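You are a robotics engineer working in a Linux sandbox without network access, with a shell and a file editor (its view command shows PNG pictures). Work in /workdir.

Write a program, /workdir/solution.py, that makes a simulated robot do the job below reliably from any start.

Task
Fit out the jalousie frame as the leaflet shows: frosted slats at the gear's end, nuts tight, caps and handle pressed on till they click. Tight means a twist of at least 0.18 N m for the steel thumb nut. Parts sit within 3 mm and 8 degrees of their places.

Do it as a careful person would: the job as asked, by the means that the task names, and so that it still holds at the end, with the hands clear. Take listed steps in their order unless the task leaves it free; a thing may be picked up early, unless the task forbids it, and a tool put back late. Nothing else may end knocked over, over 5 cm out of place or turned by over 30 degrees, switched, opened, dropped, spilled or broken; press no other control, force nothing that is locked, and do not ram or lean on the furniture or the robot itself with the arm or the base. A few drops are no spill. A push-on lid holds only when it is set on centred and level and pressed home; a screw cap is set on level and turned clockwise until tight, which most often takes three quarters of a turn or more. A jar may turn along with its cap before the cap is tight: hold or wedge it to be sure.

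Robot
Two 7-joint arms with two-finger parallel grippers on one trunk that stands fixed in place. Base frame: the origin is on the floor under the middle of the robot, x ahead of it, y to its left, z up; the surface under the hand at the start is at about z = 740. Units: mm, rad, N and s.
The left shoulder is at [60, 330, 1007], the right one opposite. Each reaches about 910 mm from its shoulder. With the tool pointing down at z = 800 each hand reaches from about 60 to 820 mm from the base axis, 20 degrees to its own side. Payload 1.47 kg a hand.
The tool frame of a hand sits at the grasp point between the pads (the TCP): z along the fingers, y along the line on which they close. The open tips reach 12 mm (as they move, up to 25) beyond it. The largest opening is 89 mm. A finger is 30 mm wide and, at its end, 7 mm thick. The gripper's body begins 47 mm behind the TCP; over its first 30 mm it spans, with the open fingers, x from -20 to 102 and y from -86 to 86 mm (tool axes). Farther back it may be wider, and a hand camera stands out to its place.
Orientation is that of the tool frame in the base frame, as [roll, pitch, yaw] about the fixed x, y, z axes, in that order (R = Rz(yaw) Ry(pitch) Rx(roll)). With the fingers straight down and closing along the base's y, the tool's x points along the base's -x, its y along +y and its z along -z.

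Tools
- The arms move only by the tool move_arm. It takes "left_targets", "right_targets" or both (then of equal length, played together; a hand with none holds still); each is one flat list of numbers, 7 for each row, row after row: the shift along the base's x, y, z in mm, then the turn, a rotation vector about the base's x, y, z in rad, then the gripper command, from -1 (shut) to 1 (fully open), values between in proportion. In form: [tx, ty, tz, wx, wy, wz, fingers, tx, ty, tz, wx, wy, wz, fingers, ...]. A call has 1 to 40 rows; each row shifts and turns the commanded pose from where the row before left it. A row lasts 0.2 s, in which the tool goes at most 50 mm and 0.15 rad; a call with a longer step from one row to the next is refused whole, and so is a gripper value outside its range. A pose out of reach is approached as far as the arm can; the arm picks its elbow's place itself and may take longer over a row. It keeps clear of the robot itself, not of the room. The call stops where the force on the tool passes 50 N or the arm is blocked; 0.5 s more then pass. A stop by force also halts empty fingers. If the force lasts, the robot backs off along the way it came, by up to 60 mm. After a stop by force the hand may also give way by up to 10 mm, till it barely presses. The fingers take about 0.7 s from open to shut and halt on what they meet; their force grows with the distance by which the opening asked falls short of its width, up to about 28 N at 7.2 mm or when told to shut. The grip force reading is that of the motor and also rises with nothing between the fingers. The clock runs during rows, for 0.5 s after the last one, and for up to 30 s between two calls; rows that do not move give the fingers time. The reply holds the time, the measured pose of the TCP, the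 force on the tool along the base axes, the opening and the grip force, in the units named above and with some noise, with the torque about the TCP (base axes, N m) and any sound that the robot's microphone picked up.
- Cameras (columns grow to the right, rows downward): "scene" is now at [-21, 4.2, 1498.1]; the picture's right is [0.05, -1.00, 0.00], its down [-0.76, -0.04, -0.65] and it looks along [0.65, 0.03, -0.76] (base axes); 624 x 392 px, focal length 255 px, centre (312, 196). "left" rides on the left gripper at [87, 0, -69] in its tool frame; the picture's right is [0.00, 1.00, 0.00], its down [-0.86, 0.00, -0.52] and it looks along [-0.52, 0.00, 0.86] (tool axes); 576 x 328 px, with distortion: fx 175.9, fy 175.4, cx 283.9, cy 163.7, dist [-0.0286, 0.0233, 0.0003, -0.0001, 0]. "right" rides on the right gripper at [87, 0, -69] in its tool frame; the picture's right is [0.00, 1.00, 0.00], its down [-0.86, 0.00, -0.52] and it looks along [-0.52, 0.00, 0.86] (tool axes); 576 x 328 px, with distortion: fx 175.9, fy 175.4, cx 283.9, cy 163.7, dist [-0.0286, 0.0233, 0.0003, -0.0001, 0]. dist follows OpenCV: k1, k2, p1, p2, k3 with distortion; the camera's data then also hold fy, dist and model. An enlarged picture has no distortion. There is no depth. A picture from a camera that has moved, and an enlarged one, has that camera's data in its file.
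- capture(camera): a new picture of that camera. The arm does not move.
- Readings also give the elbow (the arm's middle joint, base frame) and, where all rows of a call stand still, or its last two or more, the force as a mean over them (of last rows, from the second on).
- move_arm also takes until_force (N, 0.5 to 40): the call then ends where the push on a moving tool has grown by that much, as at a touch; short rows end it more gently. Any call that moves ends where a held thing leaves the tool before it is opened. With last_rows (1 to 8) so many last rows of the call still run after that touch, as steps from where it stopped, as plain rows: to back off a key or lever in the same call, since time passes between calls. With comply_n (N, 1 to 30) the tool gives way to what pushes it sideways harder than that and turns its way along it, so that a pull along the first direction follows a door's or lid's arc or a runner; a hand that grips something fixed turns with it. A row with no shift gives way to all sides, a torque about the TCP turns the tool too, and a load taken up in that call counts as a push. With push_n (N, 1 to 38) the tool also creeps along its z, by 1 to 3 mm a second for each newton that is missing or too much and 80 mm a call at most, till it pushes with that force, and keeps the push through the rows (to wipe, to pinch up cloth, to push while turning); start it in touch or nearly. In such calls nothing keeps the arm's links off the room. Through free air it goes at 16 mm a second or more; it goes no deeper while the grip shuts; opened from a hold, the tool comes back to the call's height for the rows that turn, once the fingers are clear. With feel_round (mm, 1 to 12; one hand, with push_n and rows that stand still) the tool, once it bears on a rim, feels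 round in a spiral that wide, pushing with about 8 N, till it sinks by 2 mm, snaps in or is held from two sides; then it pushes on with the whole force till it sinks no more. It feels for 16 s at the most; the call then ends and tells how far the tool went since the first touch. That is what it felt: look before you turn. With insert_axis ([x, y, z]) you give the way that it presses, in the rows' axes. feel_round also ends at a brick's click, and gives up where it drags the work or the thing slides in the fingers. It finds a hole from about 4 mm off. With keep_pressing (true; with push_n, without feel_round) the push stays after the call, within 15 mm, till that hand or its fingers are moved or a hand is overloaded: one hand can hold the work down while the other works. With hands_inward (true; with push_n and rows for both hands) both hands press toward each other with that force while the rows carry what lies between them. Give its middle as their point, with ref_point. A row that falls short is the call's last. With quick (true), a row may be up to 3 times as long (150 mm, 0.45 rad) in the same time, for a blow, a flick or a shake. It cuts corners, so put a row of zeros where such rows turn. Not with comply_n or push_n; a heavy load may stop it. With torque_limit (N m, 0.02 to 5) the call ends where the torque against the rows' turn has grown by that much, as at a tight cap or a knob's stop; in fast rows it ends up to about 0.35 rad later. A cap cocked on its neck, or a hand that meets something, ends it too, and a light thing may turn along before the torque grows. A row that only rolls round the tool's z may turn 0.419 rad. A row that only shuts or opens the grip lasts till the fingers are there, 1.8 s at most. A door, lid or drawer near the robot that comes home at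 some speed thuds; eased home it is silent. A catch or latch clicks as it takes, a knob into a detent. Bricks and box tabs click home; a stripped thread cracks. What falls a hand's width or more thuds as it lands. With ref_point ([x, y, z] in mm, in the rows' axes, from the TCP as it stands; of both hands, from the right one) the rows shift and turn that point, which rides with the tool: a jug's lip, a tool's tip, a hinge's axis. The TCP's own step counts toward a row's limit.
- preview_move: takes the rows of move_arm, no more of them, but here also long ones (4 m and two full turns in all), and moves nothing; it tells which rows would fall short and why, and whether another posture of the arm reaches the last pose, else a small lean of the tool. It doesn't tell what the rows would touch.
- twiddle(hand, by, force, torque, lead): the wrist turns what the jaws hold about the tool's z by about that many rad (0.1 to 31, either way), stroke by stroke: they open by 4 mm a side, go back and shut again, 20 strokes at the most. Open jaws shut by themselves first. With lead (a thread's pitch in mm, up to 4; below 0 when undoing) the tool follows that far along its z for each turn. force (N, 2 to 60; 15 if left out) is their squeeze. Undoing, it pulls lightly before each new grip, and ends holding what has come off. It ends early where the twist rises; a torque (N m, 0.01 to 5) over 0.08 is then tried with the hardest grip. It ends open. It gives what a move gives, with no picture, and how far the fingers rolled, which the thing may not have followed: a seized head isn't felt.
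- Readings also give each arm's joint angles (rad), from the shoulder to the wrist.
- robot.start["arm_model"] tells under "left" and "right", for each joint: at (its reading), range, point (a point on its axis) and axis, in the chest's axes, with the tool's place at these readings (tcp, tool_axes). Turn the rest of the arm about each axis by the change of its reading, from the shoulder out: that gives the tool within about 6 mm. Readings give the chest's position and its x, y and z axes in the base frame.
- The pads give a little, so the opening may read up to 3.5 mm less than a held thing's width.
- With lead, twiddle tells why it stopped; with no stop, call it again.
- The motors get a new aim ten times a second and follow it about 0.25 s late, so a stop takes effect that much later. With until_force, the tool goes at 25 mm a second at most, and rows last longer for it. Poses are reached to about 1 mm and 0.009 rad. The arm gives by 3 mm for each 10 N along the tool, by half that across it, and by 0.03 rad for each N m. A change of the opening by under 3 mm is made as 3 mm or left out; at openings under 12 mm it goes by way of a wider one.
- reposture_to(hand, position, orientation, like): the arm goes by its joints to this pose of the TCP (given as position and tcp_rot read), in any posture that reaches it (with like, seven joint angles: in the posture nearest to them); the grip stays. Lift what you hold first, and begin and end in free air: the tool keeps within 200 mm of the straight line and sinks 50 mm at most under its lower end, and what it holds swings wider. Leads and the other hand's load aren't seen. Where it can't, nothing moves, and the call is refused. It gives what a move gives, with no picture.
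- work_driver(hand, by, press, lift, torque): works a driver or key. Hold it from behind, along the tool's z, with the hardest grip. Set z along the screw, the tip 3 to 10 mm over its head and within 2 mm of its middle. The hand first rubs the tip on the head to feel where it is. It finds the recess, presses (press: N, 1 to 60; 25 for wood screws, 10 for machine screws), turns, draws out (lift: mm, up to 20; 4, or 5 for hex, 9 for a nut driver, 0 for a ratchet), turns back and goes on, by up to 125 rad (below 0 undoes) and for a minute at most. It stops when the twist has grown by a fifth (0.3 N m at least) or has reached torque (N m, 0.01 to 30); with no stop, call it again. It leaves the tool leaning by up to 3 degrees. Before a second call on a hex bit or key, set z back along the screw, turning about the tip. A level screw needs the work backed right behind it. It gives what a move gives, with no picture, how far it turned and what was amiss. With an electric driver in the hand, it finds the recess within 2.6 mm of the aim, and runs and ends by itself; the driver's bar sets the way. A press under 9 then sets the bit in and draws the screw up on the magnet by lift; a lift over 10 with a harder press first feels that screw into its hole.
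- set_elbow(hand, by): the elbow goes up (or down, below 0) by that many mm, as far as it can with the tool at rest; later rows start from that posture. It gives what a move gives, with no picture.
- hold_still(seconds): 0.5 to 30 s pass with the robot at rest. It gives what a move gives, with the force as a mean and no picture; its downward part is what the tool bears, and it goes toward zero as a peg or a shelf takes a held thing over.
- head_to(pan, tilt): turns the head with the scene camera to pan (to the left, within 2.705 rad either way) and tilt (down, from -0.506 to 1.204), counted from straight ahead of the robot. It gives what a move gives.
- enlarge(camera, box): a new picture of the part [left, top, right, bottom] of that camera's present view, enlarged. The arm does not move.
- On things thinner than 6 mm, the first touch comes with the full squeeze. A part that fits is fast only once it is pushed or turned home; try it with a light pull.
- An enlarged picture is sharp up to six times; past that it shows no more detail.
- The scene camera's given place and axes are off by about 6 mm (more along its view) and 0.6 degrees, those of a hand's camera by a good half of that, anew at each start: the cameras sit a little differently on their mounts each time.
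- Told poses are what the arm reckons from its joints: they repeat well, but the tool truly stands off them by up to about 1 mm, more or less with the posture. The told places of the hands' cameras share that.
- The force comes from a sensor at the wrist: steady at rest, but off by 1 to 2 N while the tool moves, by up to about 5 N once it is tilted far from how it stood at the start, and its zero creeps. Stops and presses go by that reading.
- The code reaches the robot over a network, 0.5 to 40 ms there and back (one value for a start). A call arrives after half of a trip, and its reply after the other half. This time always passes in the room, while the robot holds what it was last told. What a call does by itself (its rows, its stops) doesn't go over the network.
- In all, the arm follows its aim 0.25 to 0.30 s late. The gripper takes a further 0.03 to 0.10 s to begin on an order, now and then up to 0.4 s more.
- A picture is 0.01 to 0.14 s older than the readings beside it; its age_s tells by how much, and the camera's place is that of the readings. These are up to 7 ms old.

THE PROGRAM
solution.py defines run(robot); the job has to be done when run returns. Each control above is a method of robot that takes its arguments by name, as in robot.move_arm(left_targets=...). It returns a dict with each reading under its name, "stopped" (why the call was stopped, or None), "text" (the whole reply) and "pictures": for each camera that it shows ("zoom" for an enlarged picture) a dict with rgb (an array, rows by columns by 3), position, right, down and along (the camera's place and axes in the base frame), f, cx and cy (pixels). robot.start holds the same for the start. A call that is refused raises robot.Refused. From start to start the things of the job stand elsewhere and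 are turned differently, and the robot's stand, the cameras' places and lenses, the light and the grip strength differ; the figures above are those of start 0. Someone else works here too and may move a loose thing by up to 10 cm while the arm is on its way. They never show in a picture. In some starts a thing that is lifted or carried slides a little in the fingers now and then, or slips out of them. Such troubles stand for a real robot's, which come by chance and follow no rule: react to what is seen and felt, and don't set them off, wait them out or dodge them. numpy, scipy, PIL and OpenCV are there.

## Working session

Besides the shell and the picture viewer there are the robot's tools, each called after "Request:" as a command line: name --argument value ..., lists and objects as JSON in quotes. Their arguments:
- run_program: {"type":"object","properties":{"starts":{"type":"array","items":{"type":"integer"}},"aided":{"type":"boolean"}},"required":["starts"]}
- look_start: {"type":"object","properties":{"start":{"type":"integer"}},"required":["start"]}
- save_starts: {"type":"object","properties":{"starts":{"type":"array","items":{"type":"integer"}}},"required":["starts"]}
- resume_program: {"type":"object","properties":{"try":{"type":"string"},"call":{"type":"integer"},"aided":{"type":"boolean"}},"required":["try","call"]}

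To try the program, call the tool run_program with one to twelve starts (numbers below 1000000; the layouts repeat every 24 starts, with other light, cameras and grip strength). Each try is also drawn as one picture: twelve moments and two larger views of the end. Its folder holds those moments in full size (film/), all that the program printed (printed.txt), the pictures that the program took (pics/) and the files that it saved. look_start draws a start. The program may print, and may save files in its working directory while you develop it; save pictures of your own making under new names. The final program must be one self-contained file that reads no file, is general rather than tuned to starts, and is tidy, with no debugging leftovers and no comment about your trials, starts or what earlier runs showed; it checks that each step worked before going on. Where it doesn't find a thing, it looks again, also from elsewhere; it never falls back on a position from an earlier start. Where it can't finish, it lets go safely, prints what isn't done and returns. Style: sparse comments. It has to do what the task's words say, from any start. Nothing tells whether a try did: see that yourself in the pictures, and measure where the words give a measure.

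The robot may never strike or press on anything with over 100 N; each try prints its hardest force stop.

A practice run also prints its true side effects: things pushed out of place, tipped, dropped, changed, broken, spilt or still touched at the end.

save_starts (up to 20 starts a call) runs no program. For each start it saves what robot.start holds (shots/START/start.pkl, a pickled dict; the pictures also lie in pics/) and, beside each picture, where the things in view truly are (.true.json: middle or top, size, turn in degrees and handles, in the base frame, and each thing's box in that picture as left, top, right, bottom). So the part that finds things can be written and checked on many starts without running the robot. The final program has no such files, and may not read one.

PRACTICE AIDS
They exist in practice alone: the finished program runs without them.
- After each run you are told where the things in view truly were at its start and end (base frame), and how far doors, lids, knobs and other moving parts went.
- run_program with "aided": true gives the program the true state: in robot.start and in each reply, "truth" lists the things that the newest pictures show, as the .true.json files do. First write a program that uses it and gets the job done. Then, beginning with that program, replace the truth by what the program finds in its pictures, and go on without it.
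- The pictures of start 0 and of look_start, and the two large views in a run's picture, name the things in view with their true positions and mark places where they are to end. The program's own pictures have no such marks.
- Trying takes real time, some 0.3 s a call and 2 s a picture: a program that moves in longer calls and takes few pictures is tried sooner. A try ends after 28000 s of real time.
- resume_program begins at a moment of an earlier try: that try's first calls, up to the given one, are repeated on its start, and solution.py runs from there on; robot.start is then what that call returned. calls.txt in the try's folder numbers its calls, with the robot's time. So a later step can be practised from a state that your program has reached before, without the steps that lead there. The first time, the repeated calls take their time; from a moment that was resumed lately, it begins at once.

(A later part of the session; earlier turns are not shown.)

```bash
cd /workdir && for f in h_base h_mech2 bench cal ds t_inv t_spot t_plan t_h2 t_list mont; do echo "### $f"; cat dev/$f.py; done; ls runs
```

```text
### h_base

import pickle, time, os, traceback
np.set_printoptions(precision=2,suppress=True,linewidth=200)
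NAMES={'worm spindle':'spindle','gear housing':'housing','keeper cap':'cap','steel thumb nut':'nut','tee handle':'handle','link bar':'bar','frosted glass slat':'slat','green glass slat':'slat'}
LOG=open('log.txt','w')
def print(*a,**k): __import__('builtins').print(*a,file=LOG,flush=True)
def note(self,*a): print('[%6.1f]'%self.link.readings['t'],*a)
Job.note=note
_call=Link.call
VERBOSE=[False]
def call(self,name,**a):
    r=_call(self,name,**a)
    if VERBOSE[0] or (r['stopped'] and 'as much as was asked' not in r['stopped']) or 'out of reach' in r['text'] or 'click' in r['text'] or 'sound' in r['text'].lower() or 'hear' in r['text'].lower():
        print('    <',name,{k:v for k,v in a.items() if 'targets' not in k and k not in('like','position','orientation')},'|',' / '.join(l for l in r['text'].splitlines() if not l.startswith(('left_','right_','chest','head pan','left joints','right joints')))[:600])
    return r
Link.call=call
def from_truth(job,T):
    job.parts=[]
    for t in T:
        k=NAMES.get(t['name']); c=np.array(t['centre'],float); R=turn((t['yaw']+90)*DEG*EZ)
        if k: job.parts.append(Part(k,pose(c+[0,0,.5*(k=='slat')],R@turn(t['tilt']*DEG*EX)),'frosted' in t['name']))
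        if t['name']=='slat holder': job.fixtures['rack']=RACK,pose([*c[:2],TABLE],R)
        if t['name']=='fittings board': job.fixtures['board']=BOARD,pose([*c[:2],TABLE],R)
def truth_of(robot):
    import glob, json
    mine=[t for t in robot.start['truth'] if t['name'] in NAMES]
    for f in sorted(glob.glob('/workdir/dev/truth*.json')):
        T=json.load(open(f))['T']
        if sum(any(norm(np.array(t['centre'])-u['centre'])<2 for u in T) for t in mine)>=max(3,.8*len(mine)): return T
### h_mech2
def run(robot):
    job=Job(robot); job.get_bearings(); L,R=job.left,job.right
    job.note('frames',L.frame[:3,3],R.frame[:3,3],L.lens,R.lens,job.lens,job.fixtures['leaflet'][1][:3,3])
    from_truth(job,truth_of(robot))
    steps=[(R,'bar',0,-PIN_Y)]+[(R,'cap',x,-PIN_Y) for x in(90,-90)]
    steps+=[(R,'spindle',*GEAR[:2]),(R,'housing',*GEAR[:2]),(R,'handle',*GEAR[:2])]
    for arm,k,x,y in steps:
        part=min((p for p in job.parts if p.kind==k and not p.fitted and (k!='slat' or p.frosted==(x<0))),key=lambda p:p.place[0]+(1000 if x>0 else -1000)*p.tilt)
        job.note('=====',k,x,y,'cpu %.0f'%time.process_time())
        try:
            for i in range(4):
                if job.advance(arm,part,job.seat(arm,k,x,y)): break
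        except Trouble as e:
            job.note('TROUBLE',e)
            if L.part or R.part: break
    for a in(L,R): job.park(a)
    job.overview(R.frame[:3,3]+[0,-40,30],620)
### bench
from ds import *
import json
class Fake:
    Refused=RuntimeError
    def __init__(s,start): s.start=pickle.load(open(f'/workdir/shots/{start}/start.pkl','rb'))
def truth(start):
    f=glob.glob(f'/workdir/runs/01[0-1]_start{start}/data.pkl')
    c=f'/workdir/dev/truth{start}.json'
    if not os.path.exists(c):
        if f:
            d=pickle.load(open(f[-1],'rb')); T=d['truth']; F=d['F'][:3,3]
        json.dump(dict(T=T,F=[round(F[0]/50-.1)*50+5,round(F[1]/50-.5)*50+25]),open(c,'w'))
    return json.load(open(c))
def setup(start,F=None):
    job=Job(Fake(start)); d=truth(start); T=d['T']
    Fx=pose([*(F or d['F']),TABLE]); job.left.frame=job.right.frame=Fx; job.fixtures['frame']=FRAME,Fx
    for t in T:
        k=NAMES.get(t['name']); c=np.array(t['centre'],float); R=turn((t['yaw']+90)*DEG*EZ)
        if k:
            X=pose(c+[0,0,.5*(k=='slat')],R@turn(t['tilt']*DEG*EX))
            if lowest(k,X)<TABLE: X[2,3]+=TABLE-lowest(k,X)
            job.parts.append(Part(k,X,'frosted' in t['name']))
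        if t['name']=='slat holder': job.fixtures['rack']=RACK,pose([*c[:2],TABLE],R)
        if t['name']=='fittings board': job.fixtures['board']=BOARD,pose([*c[:2],TABLE],R)
        if 'leaflet' in t['name']: job.fixtures['leaflet']=LEAFLET,pose(np.r_[c[:2]-R[:2,0]*75,TABLE],R@turn(.5*EY))
    return job
def steps(job):
    L,R=job.left,job.right
    s=[(L,'slat',x,0) for x in ROWS]+[(R,'bar',0,-PIN_Y),(L,'bar',0,PIN_Y)]+[(a,'cap',x,a.sign*PIN_Y) for a in(R,L) for x in(-90,90)]
    return s+[(R,'spindle',*GEAR[:2]),(R,'housing',*GEAR[:2]),(R,'nut',GEAR[0]+40,GEAR[1]),(R,'nut',GEAR[0]-40,GEAR[1]),(R,'handle',*GEAR[:2])]
if __name__=='__main__':
    for s in range(12):
        d=truth(s); print(s,d['F'],[(t['centre'],t['yaw']) for t in d['T'] if 'leaflet' in t['name']])
### cal
from ds import *
def calibrate(d):
    F0=d['F']; Fs={}
    for cam in('left','right'):
        ph=d['get']('calib',cam); lens=d['lens'][cam]
        F=Sheet(ph[:1],F0[:3,3]+[0,0,35],25,2,300).search([(BARE_FRAME,np.eye(4))],[(turn(a*DEG*EZ)@F0[:3,:3],TABLE) for a in np.arange(-2,3,1)])[0][1]
        F=refine(BARE_FRAME,F,ph,[10,10,.3],[1e-4,1e-4,.03],[14,12,9,7,5,4],lens=lens)
        F=pose([round(F[0,3]/50-.1)*50+5,round(F[1,3]/50-.5)*50+25,740])
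        F=refine(FRAME,F,ph,.2,[1e-4,1e-4,.001],[4,3,3,2,2,2,2],lens=lens); Fs[cam]=F
    lens=d['lens']['scene']; ph=d['get']('scene')
    seen=Sheet(ph,[670,40,775],210,3,300).search([(BARE_FRAME,np.eye(4))],[(turn(a*DEG*EZ),TABLE) for a in np.arange(-6,7,1.5)])[0][1]
    seen=refine(BARE_FRAME,seen,ph,[8,8,.1],[.01,.01,.05],(9,6,4,3))
    lens.error[3:]=rotvec(swing(into(ph[0].told,seen[:3,3]),into(ph[0].told,F[:3,3])))
    refine(BARE_FRAME,F,ph,.1,1e-4,(12,9,7,5,4,3,3),lens=lens)
    d['F']=F
    return F
def ground(ph,z):
    C=ph.camera; r=C[:3,:3]@np.r_[(ph.size/2-ph.centre)/ph.f,1]; return C[:3,3]+r*(z-C[2,3])/r[2]
def loadc(s):
    d=load(s); c=f'/workdir/dev/cal{s}.pkl'
    if not os.path.exists(c):
        calibrate(d); pickle.dump((d['F'],{k:v.error for k,v in d['lens'].items()}),open(c,'wb'))
    d['F'],lens=pickle.load(open(c,'rb'))
    for k in lens:
        d['lens'][k].error[:]=lens[k]; d['lens'][k].balance(d['get']('scene') if k=='scene' else d['get']('calib',k),d['F'])
    return d
def true_pose(t):
    k=NAMES.get(t['name']); c=np.array(t['centre'],float); R=turn((t['yaw']+90)*DEG*EZ)
    return pose(c+[0,0,.5*(k in('slat','bar','housing'))],R@turn(t['tilt']*DEG*EX))
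### ds
import pickle, glob, sys, time, os
_src=''.join(open('/workdir/src/'+f).read() for f in sorted(os.listdir('/workdir/src')) if f.startswith('p') and f.endswith('.py'))
exec(compile(_src,'src','exec'))
sys.path.insert(0,'/workdir/dev')
from PIL import Image
np.set_printoptions(precision=2,suppress=True,linewidth=170)
def load(start):
    f=sorted(glob.glob(f'/workdir/runs/01[0-2]_start{start}/data.pkl'))[-1]
    d=pickle.load(open(f,'rb')); lens={c:Lens() for c in('left','right','scene')}
    for x in d['data']:
        p=dict(x['pic']); p['rgb']=cv2.imdecode(p['rgb'],1)
        x['ph']=Photo(p,lens[x['cam']],[(hand_outline(x['width']),x['X'])] if x['cam']!='scene' else [])
    d['lens']=lens
    d['get']=lambda tag,cam=None:[x['ph'] for x in d['data'] if x['tag']==tag and cam in(None,x['cam'])]
    return d
def overlay(ph,items,scale=1.5,colour=(0,255,0)):
    im=cv2.resize(np.ascontiguousarray(ph.rgb),None,fx=scale,fy=scale,interpolation=cv2.INTER_CUBIC)
    for shape,X in items:
        P,T=shape.outline(into(X,ph.camera[:3,3])); P=out_of(X,P); P=P[ph.shows(P)]
        for u,v in ph.project(P): cv2.circle(im,(int(((u+.5)*scale-.5)*8),int(((v+.5)*scale-.5)*8)),4,colour,-1,cv2.LINE_AA,3)
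    return im
def grid(ims,cols,out='/workdir/pics/m.png'):
    h=max(i.shape[0] for i in ims); w=max(i.shape[1] for i in ims); rows=(len(ims)+cols-1)//cols
    M=np.zeros((h*rows,w*cols,3),np.uint8)
    for k,i in enumerate(ims): M[k//cols*h:k//cols*h+i.shape[0],k%cols*w:k%cols*w+i.shape[1]]=i
    Image.fromarray(M).save(out)
NAMES={'worm spindle':'spindle','gear housing':'housing','keeper cap':'cap','steel thumb nut':'nut','tee handle':'handle','link bar':'bar','frosted glass slat':'slat','green glass slat':'slat'}
### t_inv
from cal import *
from t_spot import fixture
def trim():
    s=Shape(3)
    s.boxes,s.rods=BOARD.boxes[1:],BOARD.rods[:]
    for u,v in itertools.product((-1,1),(-1,1)): s.box([u*128,v*93,0],[u*138,v*103,9],'none')
    return s
TRIM=trim()
COUNTS={'cap':4,'spindle':1,'housing':1,'nut':2,'handle':1}
for s in map(int,sys.argv[1:]):
    d=loadc(s); F=d['F']; T=d['truth']; t=time.time(); ph=d['get']('scene_tile')
    job=type('J',(),{})(); job.fixtures={}; Job.find_leaflet(job,d['get']('scene')[0],F)
    bl=[(FRAME,F),job.fixtures['leaflet']]
    B=fixture(BOARD,ph,F[:3,3]+[0,-400,9],[230,190],range(-44,45,2),200,bl)[0][1]
    bars=[(FINE['bar'],true_pose(x)) for x in T if 'bar' in x['name']]
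    sh=Sheet(ph,F[:3,3]+[-20,-300,0],[400,395],1.5,0,bl+[(TRIM,B)]+bars)
    found=[]; n=0
    for v,P in sh.clutter():
        ray=np.array([along_ray(pose(P),sh.eye,TABLE+z)[:3,3] for z in range(0,60,4)])
        if any(sc>.48 and gap(FINE[k],X,ray)<12 for sc,k,X in found): continue
        if all(sum(sc>.48 and k==kk for sc,k,X in found)>=c for kk,c in COUNTS.items()): break
        p=[min(ph,key=lambda p:np.abs(p.project(P)/p.size-.5).max())]; near=ray[3]
        floor=TABLE+9*(BOARD.distance(into(B,near[None])*[1,1,0])[0]<1)
        c=colours(near+np.mgrid[-20:21:2,-20:21:2,0:1].reshape(3,-1).T,p,bl+bars)
        g=[]
        for k in COUNTS:
            if hues(k,c).mean()>.03 and sum(sc>.48 and k==kk for sc,kk,X in found)<COUNTS[k]:
                n+=1; sc,X=pinpoint(k,p,pose(near),(floor,),bl+bars,45 if k=='housing' else 32); g.append((sc,k,X))
        kept=[]
        for f in best_first(found+g):
            if f[0]>.25 and all(gap(FINE[k],X,out_of(f[2],.7*FINE[f[1]].cloud()))>0 for _,k,X in kept): kept.append(f)
        found=kept
    print(s,n,'%.0fs'%(time.time()-t))
    for k in COUNTS:
        Tk=[x for x in T if NAMES.get(x['name'])==k]; o=[]
        for sc,_,X in [f for f in found if f[1]==k][:COUNTS[k]+2]:
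            e=[norm(np.array(x['centre'])-X[:3,3]) for x in Tk]
            o.append('%.2f%s'%(sc,'*%.0f(t%.0f/%d)'%(min(e),angle(X[:3,2],EZ)/DEG,Tk[np.argmin(e)]['tilt']) if e and min(e)<25 else '(%.0f,%.0f)'%tuple(X[:2,3])))
        print('  ',k,len(Tk),*o,flush=True)
### t_spot
from cal import *
def fixture(shape,photos,middle,half,turns,margin,blockers=()):
    sh=Sheet(photos,middle,half,2.5,margin,blockers)
    fits=[refine(shape,X,photos,[8,8,.1],[1e-3,1e-3,.05],(7,5,4,3,2),blockers) for _,X in distinct(sh.search([(shape,np.eye(4))],[(turn(a*DEG*EZ),TABLE) for a in turns],2,20),4,15)]
    return best_first([(agreement(shape,X,photos,blockers),X) for X in fits])
COUNTS={'bar':2,'cap':4,'spindle':1,'housing':1,'nut':2,'handle':1}
def spot(photos,middles,kinds,B,blockers):
    found=[]
    floor=lambda P,k:TABLE+(9+7*(k=='bar'))*(BOARD.distance(into(B,P[None])*[1,1,0])[0]<1)
    for m in middles:
        sh=Sheet(photos,m,150,1.2,70,blockers); big=Sheet(photos,m,150,1.6,130,blockers)
        for k in kinds:
            S=big if k=='bar' else sh
            for sc,X in distinct(S.search([(FINE[k],np.eye(4))],attitudes(k,TABLE),3),COUNTS[k]+3,12,1.0):
                found.append((sc,k,along_ray(X,S.eye,X[2,3]+floor(X[:3,3],k)-TABLE)))
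    out=[]
    for k in kinds:
        for sc,X in distinct([(f[0],f[2]) for f in found if f[1]==k],3*COUNTS[k]+6,12,1.0):
            ph=[min(photos,key=lambda p:np.abs(p.project(X[:3,3])/p.size-.5).max())]
            X=refine(FINE[k],X,ph,[4,4,.3],.15,(4,3,2,1.5,1),blockers)
            out.append((merit(k,X,ph,blockers),k,X,sc))
    return best_first(out)
if __name__=='__main__':
 for s in map(int,sys.argv[1:]):
    d=loadc(s); F=d['F']; T=d['truth']; t=time.time(); ph=d['get']('scene_tile')
    tl=[x for x in T if 'leaflet' in x['name']][0]; R=turn((tl['yaw']+90)*DEG*EZ)
    bl=[(FRAME,F),(LEAFLET,pose(np.r_[tl['centre'][:2]-R[:2,0]*75,TABLE],R@turn(.5*EY)))]
    f=fixture(BOARD,ph,F[:3,3]+[0,-400,9],[230,190],range(-44,45,2),200,bl); B=f[0][1]
    tr=[x for x in T if x['name']=='fittings board'][0]
    print(s,'board',np.array([a for a,_ in f]),B[:2,3]-tr['centre'][:2],round(rotvec(B[:3,:3])[2]/DEG-90-tr['yaw'],1),round(time.time()-t,1))
    out=spot(ph,[F[:3,3]+[x,y,10] for x in(-200,100) for y in(-560,-280,0)],list(COUNTS),B,bl)
    kept=[]
    for sc,k,X,raw in out:
        if all(gap(FINE[k2],Y,out_of(X,FINE[k].cloud()*.6))>0 for _,k2,Y,_ in kept): kept.append((sc,k,X,raw))
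    for k in COUNTS:
        Tk=[x for x in T if NAMES.get(x['name'])==k]; o=[]
        for sc,_,X,raw in [f for f in kept if f[1]==k][:COUNTS[k]+2]:
            e=[norm(np.array(x['centre'])-X[:3,3]) for x in Tk]
            o.append('%.2f/%.2f%s'%(sc,raw,'*%.0f(t%.0f/%d)'%(min(e),angle(X[:3,2],EZ)/DEG,Tk[np.argmin(e)]['tilt']) if e and min(e)<20 else '(%.0f,%.0f)'%tuple(X[:2,3])))
        print('  ',k,len(Tk),*o)
    print('   time',round(time.time()-t,1),flush=True)
### t_plan
from bench import *
kinds=sys.argv[1].split(',')
for s in map(int,sys.argv[2:]):
    job=setup(s); print('start',s,job.right.frame[:2,3])
    for arm,k,x,y in steps(job):
        c=[p for p in job.parts if p.kind==k and not p.fitted and (k!='slat' or p.frosted==(x<0))]
        if not c: print('   no',k); continue
        part=min(c,key=lambda p:p.place[0]); G=job.seat(arm,k,x,y); t=time.time(); log='(%.0f,%.0f t%.0f)'%(*part.place[:2],part.tilt/DEG)
        for i in range(4 if k in kinds or kinds==['all'] else 0):
            near=norm((part.place-arm.shoulder)[:2])<740 or part.place[1]*arm.sign>0
            mover=arm if near else job.other(arm)
            try: (cost,g,pk,pl),final=job.choose(part,arm,mover,G)
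            except Trouble as e: log+=' FAIL'; break
            part.X=pl.T@inverse(g.tool)
            log+=' %s%s c%.1f w%d l%.0f/%.0f'%(mover.side[0],'' if final else '>(%.0f,%.0f t%.0f)'%(*part.place[:2],part.tilt/DEG),cost,g.width,angle(pk.T[:3,2],-EZ)/DEG,angle(pl.T[:3,2],-EZ)/DEG)
            if final: break
        else: log+=' LOOP' if k in kinds or kinds==['all'] else ''
        if k in kinds or kinds==['all']: print('  ',k,x,y,log,'%.0fs'%(time.time()-t),flush=True)
        part.X,part.fitted=G,True
### t_h2
from bench import *
job=setup(5); R=job.right
part=[p for p in job.parts if p.kind=='handle'][0]
for arm,k,x,y in steps(job)[:-1]:
    c=[p for p in job.parts if p.kind==k and not p.fitted][0]; c.X,c.fitted=job.seat(arm,k,x,y),True
G=job.seat(R,'handle',*GEAR[:2]); pl=Planner(job.obstacles(part))
def d(f): return '   -        ' if not f else '%4.1f w%d %2.0f/%2.0f'%(f[0],f[1].width,angle(f[2].T[:3,2],-EZ)/DEG,angle(f[3].T[:3,2],-EZ)/DEG)
for patch in ((495,-497),(420,-380),(560,-400)):
  laid=lambda R:pose(np.r_[patch,TABLE-lowest('handle',pose(R=R))],R)
  stand=[(0,laid(turn(a*DEG*EZ))) for a in range(0,180,30)]
  print(patch)
  for yaw in range(0,360,20):
    o=[]
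    for tilt in(92,112):
        P=Part('handle',laid(turn(yaw*DEG*EZ)@turn(tilt*DEG*EX)))
        o+=[d(pl.plan(R,P,[(0,G)],75)),d(pl.plan(R,P,stand))]
    print(yaw,P.X[:2,2],*o,sep=' | ',flush=True)
### t_list
import json
N={'worm spindle':'sp','gear housing':'ho','keeper cap':'cap','steel thumb nut':'nut','tee handle':'ha','link bar':'bar','frosted glass slat':'F','green glass slat':'G','slat holder':'rack','fittings board':'board'}
for s in range(20):
    d=json.load(open(f'truth{s}.json')); print(s,d['F'])
    o=[]
    for t in sorted(d['T'],key=lambda t:t['name']):
        n=N.get(t['name'],t['name'])
        if n in 'FG': o.append('%s(%d,%d)'%(n,*t['centre'][:2])); continue
        o.append('%s(%d,%d,%d y%d%s)'%(n,*t['centre'],t['yaw'],' t%d'%t['tilt'] if t.get('tilt',0)>2 else ''))
    print('   ',' '.join(o))
### mont
import sys, glob
from PIL import Image, ImageDraw
def mont(files,out,cols=3,rot=0,scale=1.0,label=True):
    ims=[Image.open(f).convert('RGB') for f in files]
    if rot: ims=[i.rotate(rot,expand=True) for i in ims]
    if scale!=1: ims=[i.resize((int(i.width*scale),int(i.height*scale)),Image.LANCZOS) for i in ims]
    w=max(i.width for i in ims); h=max(i.height for i in ims)
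    rows=(len(ims)+cols-1)//cols
    M=Image.new('RGB',(w*cols,h*rows))
    for k,i in enumerate(ims):
        if label: ImageDraw.Draw(i).text((3,3),files[k].split('/')[-1],fill=(255,255,0))
        M.paste(i,((k%cols)*w,(k//cols)*h))
    M.save(out)
if __name__=='__main__':
    import argparse
    a=argparse.ArgumentParser(); a.add_argument('files',nargs='+'); a.add_argument('-o',default='/workdir/pics/m.png'); a.add_argument('-c',type=int,default=3); a.add_argument('-r',type=int,default=0); a.add_argument('-s',type=float,default=1)
    a=a.parse_args(); mont(a.files,a.o,a.c,a.r,a.s)
002_start1
003_start0
004_start0
005_start0
006_start0
007_start0
008_start0
009_start1
010_start1
011_start0
011_start10
011_start11
011_start2
011_start3
011_start4
011_start5
011_start6
011_start7
011_start8
011_start9
012_start0
013_start0
014_start0
015_start0
016_start0
016_start1
016_start4
016_start5
017_start0
017_start17
017_start4
017_start5
```

```bash
cd /workdir && ls runs/017_start17 runs/017_start17/film; cat runs/017_start17/log.txt | cut -c1-330 | head -120; cd dev && python3 t_list.py
```

```text
runs/017_start17:
calls.txt
film
film.png
log.txt
pics
printed.txt
solution.py

runs/017_start17/film:
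00_0s.png
01_25s.png
02_42s.png
03_67s.png
04_94s.png
05_137s.png
06_185s.png
07_218s.png
08_270s.png
09_337s.png
10_409s.png
11_497s.png
[  63.3] frames [655.29 173.64 739.82] [655.86 175.17 740.1 ] [-2.4   0.5  -6.06  0.    0.    0.  ] [-0.89 -1.74  0.34 -0.    0.01 -0.  ] [ 0.8   0.69  1.54 -0.   -0.   -0.01] [847.   213.57 739.9 ]
[  63.3] ===== bar 0 -145 cpu 4
[  70.7] examine bar 0.7 [ 696.38 -105.03  760.39] 2.3298048390863153
[  70.7] plan bar right final cost 3.8 leans 0/0 w 18 slack 18/11 [ 0.   0.  21.1] [0. 0. 1.] [656.06  30.17 806.7 ] [ 0. -0. -1.]
[  77.2] hover 0.63 [ 0.45 -0.11  0.01] [-0.   -0.09  0.03]
[  83.4] grip 18.0 18 [0.21 0.44 1.  ] [-0.4  0.   0.8]
[  89.5] held 0.54 [ 0.03 -0.17 -0.69] 1.0 18.0
[  92.4] down 0 [-0.49 -0.42  0.  ] [ 1.01  0.77 22.4 ] [ 0.1 -0.3  0.6] 18.0
[  94.0] down 1 [-0.49 -0.42  0.  ] [ 1.36  1.07 22.4 ] [-0.6 -0.5  1.1] 18.0
[ 111.1] down 2 [-0.49 -0.42  0.  ] [ 0.39  3.27 20.  ] [-0.5  0.9  7. ] 18.0
[ 112.7] down 3 [-0.49 -0.42  0.  ] [ 0.14  2.57 20.2 ] [-0.3 -0.2  0.4] 18.0
[ 129.8] down 4 [-0.49 -0.42  0.  ] [-0.04  3.69 18.2 ] [-1.4 -0.4  6.4] 18.0
[ 132.7] held 0.51 [0.34 0.01 1.76] 0.1 18.0
[ 135.3] down 0 [-0.46 -0.15  0.  ] [-0.76  0.09 19.87] [ 0.4 -0.8  2.1] 18.0
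[ 137.2] down 1 [-0.46 -0.15  0.  ] [-0.31 -0.01 19.87] [0.5 0.1 0.7] 18.0
    < move_arm {'push_n': 8, 'feel_round': 3, 'insert_axis': [1.6369475774592228e-05, -6.539226082196392e-06, -0.9999999998446393]} | t: 146.6 / the right tool went since the first touch: [-5.3, 0.5, -20.2] / stopped in row 2 (right hand): it sank and bears again, or is held from two sides; the commanded pose is now the measured
[ 146.6] down 2 [-0.46 -0.15  0.  ] [-5.96  0.53 -0.23] [ 0.7 -0.5  0. ] 18.0
[ 151.2] check 0.33 [-0.   0.1  6.2] [-0.1   0.05  0.54]
[ 151.2] ===== cap 90 -145 cpu 7
[ 161.4] examine cap 0.66 [ 487.37 -358.45  749.14] 0.3892753660939925
[ 161.4] plan cap right final cost 5.3 leans 15/15 w 15 slack 18/11 [ 7.    0.   21.08] [0. 0. 4.] [739.97  19.71 820.65] [ 0.13  0.22 -0.97]
[ 176.1] hover 0.82 [-0.24 -0.09 -0.  ] [-0.01  0.06 -0.  ]
[ 182.4] grip 15.1 15 [-0.01 -0.1  -0.19] [ 0.5 -0.3  0. ]
[ 191.1] held 0.66 [-0.07 -0.13 -0.19] 0.1 15.1
[ 195.8] down 0 [-0.64 -0.37 -0.  ] [0.26 0.16 1.55] [ 0.  -0.3  0.2] 15.1
[ 200.4] check 0.76 [-0.1   0.04  0.8 ] [-0.05 -0.05 -0.  ]
[ 206.6] touch [-0.25  0.46  3.03] [ 0.5 -0.4  0.3] [ 0.37  0.21 -0.91]
[ 208.7] press 15 [1.15 0.76 2.63] [-5.8 -3.5 14.6] 0
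[ 210.9] press 22 [1.35 1.36 1.83] [-9.5 -5.8 22.6] 0
[ 213.0] press 30 [2.25 1.66 1.63] [-12.2  -6.7  29.9] 0
[ 215.1] press 38 [2.75 1.86 1.53] [-16.7  -9.2  38.2] 0
[ 218.4] check 0.0 [0. 0. 0.] [0. 0. 0.]
[ 218.4] ===== cap -90 -145 cpu 20
[ 226.4] examine cap 0.69 [ 556.72 -180.98  747.79] 89.31795004387695
[ 226.4] plan cap right final cost 8.5 leans 59/30 w 15 slack 18/11 [-11.     0.    21.08] [0. 0. 4.] [566.09   9.98 814.86] [-0.    0.5  -0.87]
[ 231.2] hover 0.7 [0.4  0.24 0.02] [0.   0.03 0.03]
[ 237.2] grip 14.8 15 [0.27 0.71 0.32] [ 0.4 -0.6 -0.7]
[ 247.7] held 0.69 [0.4  0.52 0.72] -1.4 14.8
[ 253.0] down 0 [-0.25  0.79  0.  ] [0.05 0.14 1.76] [ 0.1 -0.3  0.7] 14.8
[ 257.6] check 0.77 [0.07 0.01 2.03] [ 0.12 -0.05  0.  ]
[ 265.1] touch [0.04 0.46 2.14] [ 0.3 -0.1  0.4] [ 0.  0. -1.]
    < move_arm {'push_n': 15, 'insert_axis': [0, 0, -1]} | t: 267.2 / heard: snap
[ 267.2] press 15 [0.54 1.06 0.64] [-6.6 -4.5 18.7] 1
[ 270.5] check 0.81 [0.01 0.08 0.54] [-0.28  0.07  0.  ]
[ 270.5] ===== spindle -85.0 -200.0 cpu 24
[ 280.1] examine spindle 0.75 [ 435.19 -236.78  768.  ] 0.07806279561048954
[ 280.1] plan spindle right final cost 1.6 leans 0/0 w 18 slack 18/11 [ 0.   0.  19.1] [ 0.  0. -2.] [571.14 -24.95 793.2 ] [ 0. -0. -1.]
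[ 288.2] hover 0.78 [0.1  0.4  0.09] [ 0.02 -0.01  0.  ]
[ 295.6] grip 17.6 18 [-0.18 -0.01  0.4 ] [ 0.1  0.  -0.1]
[ 303.1] held 0.65 [0.2  0.46 0.02] -0.4 17.6
[ 308.2] down 0 [-0.66  0.32  0.  ] [0.67 0.28 0.12] [0.3 0.2 0.2] 17.6
[ 312.9] check 0.77 [ 0.13  0.27 -0.57] [-0.24 -0.35  0.01]
[ 312.9] ===== housing -85.0 -200.0 cpu 27
[ 320.5] examine housing 0.56 [ 882.7  -360.45  754.09] 0.06866328408532679
[ 320.5] plan housing right final cost 3.1 leans 35/35 w 34 slack 18/11 [ 0.    0.   16.52] [0. 0. 6.] [562.94 -29.7  793.13] [ 0.5   0.29 -0.82]
[ 327.2] hover 0.6 [-0.5  -0.18 -0.13] [-0.15 -0.1   0.03]
[ 334.6] grip 34.4 34 [-0.1  -0.02  0.12] [ 1.1 -0.3  0. ]
[ 342.2] held 0.6 [  2.01   1.27 -15.59] -0.0 33.7
[ 347.8] down 0 [-0.68  0.43 -0.  ] [ 0.21 -0.26 18.48] [-0.7 -0.6  0.2] 33.7
[ 349.5] down 1 [-0.68  0.43 -0.  ] [-0.16 -0.66 12.48] [0.3 0.2 0.1] 7.9
[ 366.7] down 2 [-0.68  0.43 -0.  ] [-0.54 -1.66 10.32] [0.9 0.9 6.3] 7.6
[ 368.6] down 3 [-0.68  0.43 -0.  ] [-0.05 -0.75  9.98] [ 0.2 -0.5  0. ] 7.6
[ 385.7] down 4 [-0.68  0.43 -0.  ] [-0.61 -1.33  8.19] [ 1.1 -2.   7.8] 7.6
[ 390.2] held 0.52 [  2.98   0.37 -10.48] 9.1 7.6
[ 397.9] down 0 [-0.33  0.32 -0.  ] [ 0.25 -0.22 -2.15] [ 0.2 -0.5 -0.5] 7.6
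[ 402.7] check 0.69 [ 0.1   0.42 -1.29] [ 0.29 -0.08 -0.02]
[ 402.7] ===== handle -85.0 -200.0 cpu 32
[ 409.3] examine handle 0.7 [ 774.31 -222.67  758.49] 111.95384620971478
[ 409.3] plan handle right stage cost 15.0 leans 67/45 w 48 slack 7/11 [-11.     0.    20.52] [0.  0.  8.5] [ 555.95 -396.14  771.23] [-0.61  0.35 -0.71]
[ 421.4] hover 0.75 [ 0.62 -0.96 -0.06] [0.06 0.02 0.02]
[ 427.8] grip 50.4 48 [ 0.36  0.3  -0.23] [ 0.5 -0.2 -0.5]
[ 437.2] held 0.53 [-1.42 -0.33 -1.37] 4.2 49.7
[ 440.9] set down [ 0.46 -0.69  1.09]
[ 453.1] examine handle 0.61 [ 537.66 -387.33  755.62] 0.741836909001405
[ 453.1] plan handle right final cost 1.7 leans 0/0 w 48 slack 18/11 [ 0.    0.   19.02] [0.  0.  8.5] [571.14 -24.95 832.62] [ 0. -0. -1.]
[ 458.1] hover 0.72 [-0.59 -0.24 -0.01] [ 0.05  0.09 -0.05]
[ 463.7] grip 48.1 48 [-0.12  0.08 -0.43] [ 0.  -0.1  0.1]
[ 470.6] held 0.62 [ 0.29 -0.09  0.24] -0.7 48.1
[ 475.9] down 0 [-0.61 -0.29 -0.  ] [0.51 0.31 2.16] [-0.1  0.   0.4] 48.1
[ 480.5] check 0.66 [0.03 0.15 1.63] [-0.1  -0.12  0.1 ]
[ 487.4] touch [ 0.06 -0.05  3.54] [0.5 0.1 0.1] [ 0.  0. -1.]
    < move_arm {'push_n': 15, 'insert_axis': [0, 0, -1]} | t: 489.5 / heard: snap
[ 489.5] press 15 [2.36 0.95 2.54] [-1.9 -2.  14.6] 1
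[ 492.7] check 0.65 [0.   0.05 0.29] [ 0.02 -0.2   0.64]
0 [655, 75]
    board(631,-265,751 y-86) F(623,419) F(723,416) ho(794,-238,758 y-139 t8) G(573,420) G(673,418) jalousie leaflet(938,81,873 y-94) cap(555,-296,758 y-86) cap(513,-299,758 y-86) cap(651,-465,749 y167) cap(487,-453,749 y-136) bar(625,-187,760 y-86) bar(629,-239,760 y-86) rack(648,418,761 y-92) nut(598,-293,765 y-86) nut(695,-326,760 y-20 t77) ha(894,-311,750 y169 t112) sp(726,-412,768 y-57)
1 [705, 25]
    board(735,-345,751 y-90) F(584,323) F(684,328) ho(458,-485,753 y-148) G(534,321) G(634,326) jalousie leaflet(995,24,873 y-85) cap(657,-370,758 y-90) cap(561,-372,749 y104) cap(754,-507,749 y90) cap(541,-431,749 y-36) bar(735,-267,760 y-90) bar(735,-319,760 y-90) rack(609,325,761 y-87) nut(700,-370,765 y-90) nut(693,-517,751 y-172 t76) ha(799,-391,759 y-103 t112) sp(575,-490,768 y41)
2 [655, 75]
    board(685,-295,751 y-90) F(587,403) F(686,390) ho(807,-342,762 y-81) G(537,410) G(636,396) jalousie leaflet(936,60,873 y-86) cap(592,-327,758 y156) cap(453,-238,749 y66) cap(519,-393,749 y-117) cap(577,-449,749 y34) bar(685,-217,760 y-90) bar(685,-269,760 y-90) rack(612,400,761 y-98) nut(637,-330,760 y94 t76) nut(664,-508,751 y-6 t76) ha(747,-469,750 y79 t112) sp(404,-261,768 y39)
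3 [655, -25]
    board(710,-385,751 y-86) F(631,320) F(729,303) ho(850,-586,753 y136) G(582,329) G(680,311) jalousie leaflet(944,-50,873 y-90) cap(638,-430,758 y138) cap(581,-363,758 y108) cap(638,-466,758 y-86) cap(509,-405,749 y-142) bar(705,-308,760 y-86) bar(709,-360,760 y-86) rack(656,316,761 y-100) nut(707,-416,760 y-164 t76) nut(700,-575,751 y-1 t76) ha(779,-454,757 y140 t93) sp(715,-210,768 y-96)
4 [655, -25]
    board(685,-395,751 y-90) F(635,336) F(734,352) ho(913,-404,753 y-7) G(586,327) G(685,344) jalousie leaflet(959,-97,873 y-91) cap(607,-420,758 y-90) cap(490,-436,749 y-5) cap(549,-526,749 y102) cap(427,-376,749 y179) bar(685,-321,760 y-86) bar(685,-369,760 y-90) rack(660,340,761 y-80) nut(650,-420,765 y-90) nut(641,-515,751 y-1 t76) ha(677,-568,750 y175 t112) sp(613,-284,751 y-2 t81)
5 [655, 75]
    board(697,-311,751 y-89) F(588,405) F(686,427) ho(722,-145,753 y-121) G(540,394) G(637,416) jalousie leaflet(954,79,873 y-88) cap(608,-364,758 y156) cap(578,-338,758 y-89) cap(539,-476,749 y74) cap(439,-370,749 y28) bar(696,-233,760 y-89) bar(697,-285,760 y-89) rack(613,410,761 y-77) nut(660,-365,760 y9 t76) nut(670,-457,751 y23 t76) ha(777,-395,757 y98 t92) sp(871,-402,749 y-89 t90)
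6 [655, 25]
    board(685,-345,751 y-90) F(644,335) F(742,356) ho(830,-515,753 y-152) G(595,324) G(693,345) jalousie leaflet(950,2,873 y-93) cap(607,-370,758 y-90) cap(419,-310,749 y-28) cap(576,-425,758 y83) cap(516,-397,749 y118) bar(685,-267,760 y-90) bar(685,-319,760 y-90) rack(668,340,761 y-78) nut(649,-390,761 y65 t80) nut(631,-500,751 y176 t76) ha(745,-494,750 y-166 t112) sp(520,-240,749 y-172 t90)
7 [655, 75]
    board(685,-295,751 y-90) F(731,430) F(820,386) ho(926,-246,753 y40) G(686,453) G(775,408) jalousie leaflet(934,35,873 y-90) cap(607,-320,758 y-90) cap(408,-171,749 y162) cap(666,-459,749 y-104) cap(437,-424,749 y116) bar(685,-220,760 y-87) bar(685,-269,760 y-90) rack(753,419,761 y-117) nut(650,-320,765 y-90) nut(683,-503,751 y156 t76) ha(767,-457,750 y-143 t112) sp(582,-185,751 y-9 t81)
8 [655, 75]
    board(685,-295,751 y-90) F(686,414) F(785,428) ho(681,-142,753 y23) G(637,406) G(735,421) jalousie leaflet(946,81,873 y-89) cap(575,-326,758 y-113) cap(399,-271,749 y-60) cap(662,-453,749 y155) cap(364,-338,749 y-89) bar(685,-217,760 y-90) bar(685,-269,760 y-90) rack(711,417,761 y-82) nut(650,-320,765 y-90) nut(651,-420,751 y-74 t77) ha(699,-351,759 y155 t112) sp(502,-249,768 y-45)
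9 [655, -25]
    board(685,-395,751 y-90) F(609,312) F(702,276) ho(750,-420,762 y-90) G(562,330) G(656,294) jalousie leaflet(929,3,873 y-85) cap(607,-420,758 y-90) cap(466,-371,749 y95) cap(607,-470,758 y-90) cap(556,-568,749 y37) bar(685,-317,760 y-90) bar(685,-369,760 y-90) rack(632,303,761 y-111) nut(650,-420,765 y-90) nut(678,-524,751 y-39 t76) ha(682,-596,750 y-41 t112) sp(880,-330,768 y12)
10 [655, 25]
    board(707,-365,751 y-90) F(573,348) F(658,401) ho(697,-198,753 y-80) G(531,321) G(616,374) jalousie leaflet(927,-10,873 y-90) cap(629,-390,758 y-90) cap(446,-310,749 y-172) cap(632,-457,758 y52) cap(465,-506,749 y-23) bar(707,-287,760 y-90) bar(707,-339,760 y-90) rack(594,361,761 y-58) nut(672,-390,765 y-90) nut(610,-508,751 y134 t76) ha(743,-439,765 y0) sp(435,-424,768 y-25)
11 [655, 75]
    board(687,-279,751 y-85) F(607,386) F(702,419) ho(698,-490,753 y36) G(560,370) G(654,403) jalousie leaflet(931,85,873 y-86) cap(611,-311,758 y-85) cap(471,-200,749 y110) cap(622,-366,758 y-133) cap(411,-303,749 y-156) bar(680,-201,760 y-85) bar(684,-253,760 y-85) rack(631,395,761 y-71) nut(654,-307,765 y-85) nut(658,-357,765 y-85) ha(716,-366,759 y-4 t115) sp(884,-432,768 y-123)
12 [655, 75]
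    board(689,-273,751 y-92) F(642,426) F(739,451) ho(849,-360,759 y63 t7) G(594,413) G(691,438) jalousie leaflet(935,75,873 y-90) cap(418,-183,749 y141) cap(420,-231,749 y40) cap(603,-381,747 y-4 t89) cap(501,-283,749 y163) bar(692,-196,760 y-92) bar(690,-247,760 y-92) rack(666,432,789 y-76) nut(654,-297,765 y-92) nut(693,-452,751 y26 t76) ha(744,-360,757 y-152 t92) sp(505,-205,768 y-63)
13 [705, 125]
    board(735,-245,751 y-90) F(708,482) F(800,523) ho(810,-100,753 y-89) G(663,462) G(754,503) jalousie leaflet(985,125,873 y-90) cap(654,-285,758 y-18) cap(577,-225,749 y-112) cap(635,-433,749 y-24) cap(543,-368,749 y-172) bar(735,-167,760 y-90) bar(735,-219,760 y-90) rack(731,492,789 y-66) nut(700,-270,765 y-90) nut(685,-419,751 y-179 t76) ha(741,-331,757 y60 t92) sp(762,-413,768 y-176)
14 [655, 75]
    board(685,-295,751 y-90) F(686,441) F(779,404) ho(849,-266,753 y-26) G(639,459) G(732,422) jalousie leaflet(935,75,873 y-90) cap(607,-320,758 y-90) cap(421,-313,749 y98) cap(594,-479,749 y125) cap(505,-353,749 y133) bar(685,-217,760 y-90) bar(685,-269,760 y-90) rack(709,431,789 y-112) nut(650,-320,765 y-90) nut(667,-502,751 y-132 t76) ha(725,-406,752 y-59 t104) sp(493,-192,768 y-71)
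15 [655, 125]
    board(685,-245,751 y-90) F(603,482) F(702,470) ho(909,-195,753 y-164) G(553,488) G(652,476) jalousie leaflet(935,125,873 y-90) cap(607,-270,758 y-90) cap(480,-233,749 y-74) cap(566,-331,758 y-168) cap(476,-287,749 y53) bar(685,-167,760 y-90) bar(685,-219,760 y-90) rack(627,479,789 y-97) nut(650,-270,765 y-90) nut(708,-345,758 y-83 t61) ha(875,-333,750 y132 t112) sp(680,-74,768 y157)
16 [655, 75]
    board(685,-295,751 y-90) F(656,400) F(741,452) ho(730,-141,753 y-73) G(613,374) G(698,426) jalousie leaflet(935,75,873 y-90) cap(602,-335,758 y7) cap(448,-269,749 y151) cap(608,-394,758 y149) cap(518,-380,749 y-151) bar(685,-217,760 y-90) bar(685,-269,760 y-90) rack(677,413,789 y-59) nut(650,-320,765 y-90) nut(587,-441,751 y68 t76) ha(649,-496,750 y-170 t112) sp(698,20,768 y142)
17 [655, 175]
    board(702,-183,751 y-90) F(603,509) F(691,463) ho(882,-361,753 y-123) G(558,532) G(647,486) jalousie leaflet(935,175,873 y-90) cap(623,-208,758 y-90) cap(556,-181,747 y-96 t89) cap(504,-225,749 y-152) cap(487,-359,749 y-13) bar(702,-105,760 y-90) bar(702,-157,760 y-90) rack(625,497,761 y-117) nut(666,-208,765 y-90) nut(649,-335,751 y-154 t76) ha(774,-223,759 y-165 t112) sp(435,-237,768 y124)
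18 [655, 75]
    board(685,-295,751 y-90) F(641,384) F(737,413) ho(745,-139,753 y-18) G(593,370) G(689,399) jalousie leaflet(935,75,873 y-90) cap(607,-320,758 y-90) cap(556,-238,758 y-161) cap(607,-370,758 y-90) cap(471,-382,749 y35) bar(685,-217,760 y-90) bar(685,-269,760 y-90) rack(665,391,789 y-73) nut(703,-338,760 y145 t76) nut(650,-370,765 y-90) ha(703,-469,750 y89 t112) sp(860,-451,768 y178)
19 [705, 75]
    board(732,-278,751 y-88) F(597,424) F(697,428) ho(434,-60,753 y-124) G(547,423) G(647,426) jalousie leaflet(985,75,873 y-90) cap(656,-307,758 y-88) cap(565,-280,749 y-170) cap(602,-334,758 y50) cap(474,-241,749 y112) bar(730,-201,760 y-88) bar(732,-253,760 y-88) rack(622,425,761 y-88) nut(699,-306,765 y-88) nut(701,-355,765 y-88) ha(757,-439,750 y180 t112) sp(647,-426,768 y146)
```

View /workdir/start0/pics/000_scene.png

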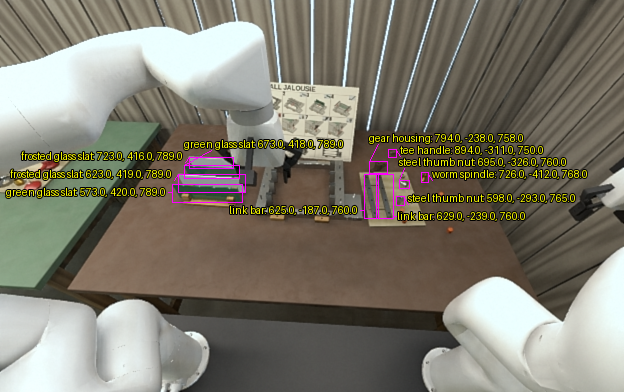

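```bash
cd /workdir && grep -h -E "twiddle|grip |held" runs/017_start0/log.txt | cut -c1-420 | head -70; grep -h -B1 -A8 "touch" runs/017_start[045]/log.txt | grep -E "touch|press" | cut -c1-120
```

```text
[  84.7] grip 18.0 18 [-0.26  0.47  0.28] [0.3 0.  0.3]
[  93.0] held 0.66 [-0.02  0.18  0.23] -0.3 18.0
[ 154.0] grip 17.6 18 [0.16 0.22 0.11] [ 0.4 -0.2  1. ]
[ 161.3] held 0.67 [ 0.23  0.04 -0.24] -0.5 17.6
[ 192.3] grip 34.4 34 [ 0.26  0.68 -0.81] [-0.2 -0.4  0.6]
[ 200.0] held 0.67 [-0.21  0.31 -0.67] 0.3 34.4
[ 220.2] TROUBLE there is no way to grip the handle
[ 152.8] touch [-0.11  0.06  1.61] [ 0.2 -0.1  0.4] [ 0.09  0.   -1.  ]
[ 154.9] press 15 [0.49 0.46 1.21] [-7.9 -1.2 15.2] 0
[ 157.0] press 22 [0.09 0.76 0.01] [-11.5  -2.   21.7] 1
[ 208.3] touch [ 0.14 -0.29  1.28] [0.1 0.  0.3] [ 0.  0. -1.]
[ 210.5] press 15 [0.54 0.01 0.08] [-6.9 -2.5 14.8] 1
[ 442.3] touch [ 0.46 -0.39 -8.42] [0.2 0.5 0.2] [ 0.  0. -1.]
[ 444.4] press 15 [  0.06  -0.39 -56.52] [0.  0.2 0.1] 0
[ 446.6] press 22 [  0.26  -0.29 -60.02] [-10.6  -1.9  22. ] 0
[ 448.7] press 30 [  0.26  -0.29 -60.02] [-14.7  -2.8  29.9] 0
[ 450.9] press 38 [  0.26  -0.29 -60.02] [-18.8  -3.7  37.7] 0
    < move_arm {'push_n': 8, 'feel_round': 3, 'insert_axis': [8.96430872838382e-06, 5.418090346701137e-06, -0.9999999999
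[ 161.6] touch [0.01 0.12 1.83] [0.4 0.4 0.3] [ 0.25  0.07 -0.97]
[ 163.8] press 15 [0.71 0.72 1.33] [-6.2 -2.7 15.4] 0
[ 165.9] press 22 [1.21 0.62 0.83] [-10.3  -3.9  22. ] 0
[ 168.1] press 30 [1.51 0.82 0.63] [-14.   -5.5  30.7] 0
[ 170.3] press 38 [2.51 1.12 0.53] [-17.7  -7.1  38.2] 0
[ 221.6] touch [0.45 0.16 1.37] [-0.1  0.6 -0.2] [ 0.  0. -1.]
[ 223.8] press 15 [0.85 0.16 0.97] [-5.8 -3.4 15.2] 0
[ 226.0] press 22 [1.15 0.56 0.67] [-9.  -4.6 21.8] 0
[ 228.1] press 30 [ 0.85  0.56 -0.23] [-12.8  -6.9  29.3] 1
```

```bash
cd /workdir && cat runs/017_start17/calls.txt | sed -n 60,125p | cut -c1-160; cat dev/h_collect.py
```

```text
60 112.7 s move_arm
61 129.8 s move_arm
62 130.7 s move_arm
63 131.7 s move_arm
64 132.7 s hold_still
65 132.7 s enlarge
66 134.2 s move_arm
67 135.3 s move_arm
68 137.2 s move_arm
69 146.6 s move_arm
70 147.9 s move_arm
71 149.2 s move_arm
72 150.2 s move_arm
73 151.2 s hold_still
74 151.2 s enlarge
75 153.1 s move_arm
76 155.9 s reposture_to
77 156.9 s hold_still
78 156.9 s enlarge
79 160.4 s reposture_to
80 161.4 s hold_still
81 161.4 s enlarge
82 175.1 s reposture_to
83 176.1 s hold_still
84 176.1 s enlarge
85 177.8 s move_arm
86 179.0 s move_arm
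87 180.9 s move_arm
88 182.4 s move_arm
89 183.8 s move_arm
90 185.0 s move_arm
91 186.1 s move_arm
92 189.2 s reposture_to
93 190.1 s move_arm
94 191.1 s hold_still
95 191.1 s enlarge
96 192.4 s move_arm
97 195.8 s move_arm
98 197.2 s move_arm
99 198.5 s move_arm
100 199.4 s move_arm
101 200.4 s hold_still
102 200.4 s enlarge
103 202.2 s move_arm
104 203.6 s reposture_to
105 205.0 s move_arm
106 206.6 s move_arm
107 208.7 s move_arm
108 210.9 s move_arm
109 213.0 s move_arm
110 215.1 s move_arm
111 216.3 s move_arm
112 217.4 s move_arm
113 218.4 s hold_still
114 218.4 s enlarge
115 220.2 s move_arm
116 222.8 s reposture_to
117 223.8 s hold_still
118 223.8 s enlarge
119 225.4 s reposture_to
120 226.4 s hold_still
121 226.4 s enlarge
122 230.2 s reposture_to
123 231.2 s hold_still
124 231.2 s enlarge
125 232.8 s move_arm

import pickle
def run(robot):
    link=Link(robot); A={s:Arm(link,s) for s in('left','right')}; data=[]; truth={}
    raw=robot.enlarge
    def enl(camera,box):
        r=raw(camera=camera,box=box); p=r['pictures']['zoom']
        for t in r.get('truth',[]): truth[(t['name'],tuple(t['centre']))]=t
        a=A.get(camera); data.append(dict(pic=p,cam=camera,tag=tag,X=a.X if a else None,width=a.width if a else None))
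        return p
    link.enlarge=lambda camera,box: enl(camera,[int(round(x)) for x in box])
    def go(a,X):
        q=a.solve(X)
        if q is None: print('no ik',X[:3,3]); return False
        try: a.jump(X,q)
        except Trouble as e: print(e,X[:3,3]); return False
        return True
    def view(P,dist,yaw,lean):
        R=pointing(yaw*DEG,lean*DEG); return pose(P-R@(LENS_AT+dist*LENS_ALONG),R)
    park={s:pose([300,a.sign*560,1080],pointing(a.sign*0.7)) for s,a in A.items()}
    for s,a in A.items(): go(a,park[s])
    sc=robot.start['pictures']['scene']; C=pose(sc['position'],np.c_[sc['right'],sc['down'],sc['along']])
    def scene(P,zoom):
        q=into(C,np.array(P,float)); half=np.array([624,392])/zoom/2; m=np.clip([312,196]+sc['f']*q[:2]/q[2],half,[624,392]-half)
        return Photo(link.enlarge('scene',np.r_[m-half,m+half]),np.zeros(6))
    tag='scene'; k=255/sc['f']
    ph=scene([720,70,800],2.6*k)
    _,F=Sheet([ph],[670,60,775],160,3,300).search([(BARE_FRAME,np.eye(4))],[(turn(a*DEG*EZ),TABLE) for a in np.arange(-6,7,1.5)])[0]
    tag='scene_rack'; scene([660,420,780],3.5*k)
    tag='scene_tile'
    for x,y in((480,-140),(480,-450),(780,-140),(780,-470)): scene([x,y,750],min(6,5.5*k))
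    c=F[:3,3]+[0,0,35]
    for s,a in A.items():
        tag='calib'
        for P,dist,yaw,lean in ((c+[-20,0,0],290,0,31),(c+[-40,0,0],290,a.sign*150,0),(c+[-40,40*a.sign,0],270,-a.sign*90,10),(c+[-30,0,0],290,a.sign*50,5)):
            if go(a,view(P,dist,yaw,lean)): a.photo(P,1.5)
        T=list(truth.values())
        if s=='left':
            tag='rack'; P=np.mean([t['centre'] for t in T if 'glass' in t['name']],0)
            go(a,view(P-[30,0,0],330,0,31)); a.photo(P,1.8); a.shift([-130,0,0]); a.photo(P,1.8)
        else:
            tag='tile'
            for x in(500,760):
                go(a,view(np.array([x,-290,750.]),400,0,31))
                for dx,y in((-40,-130),(-40,-450),(110,-130),(110,-450)): a.photo(np.array([x+dx,y,750.]),3)
            for i,t in enumerate(list(truth.values())):
                if not any(w in t['name'] for w in('cap','nut','handle','spindle','housing','bar')): continue
                P=np.array(t['centre']); tag=('close',t['name'],tuple(P)); d=P-a.shoulder; yaw=np.arctan2(d[1],d[0]); u=unit(d*[1,1,0]); v=np.cross(EZ,u)
                back=max(0,norm(d[:2])-780)+15; z={'link bar':2.2,'gear housing':4}.get(t['name'],5.5)
                sd=-1 if P[1]>-330 else 1
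                if go(a,view(P-u*back,230,yaw/DEG,31)):
                    a.photo(P,z); a.shift(sd*110*v-30*u); a.photo(P,z)
        go(a,park[s])
    for d in data:
        d['pic']=dict(d['pic']); d['pic']['rgb']=cv2.imencode('.png',d['pic']['rgb'])[1]
    pickle.dump(dict(data=data,truth=list(truth.values()),F=F),open('data.pkl','wb'))
```

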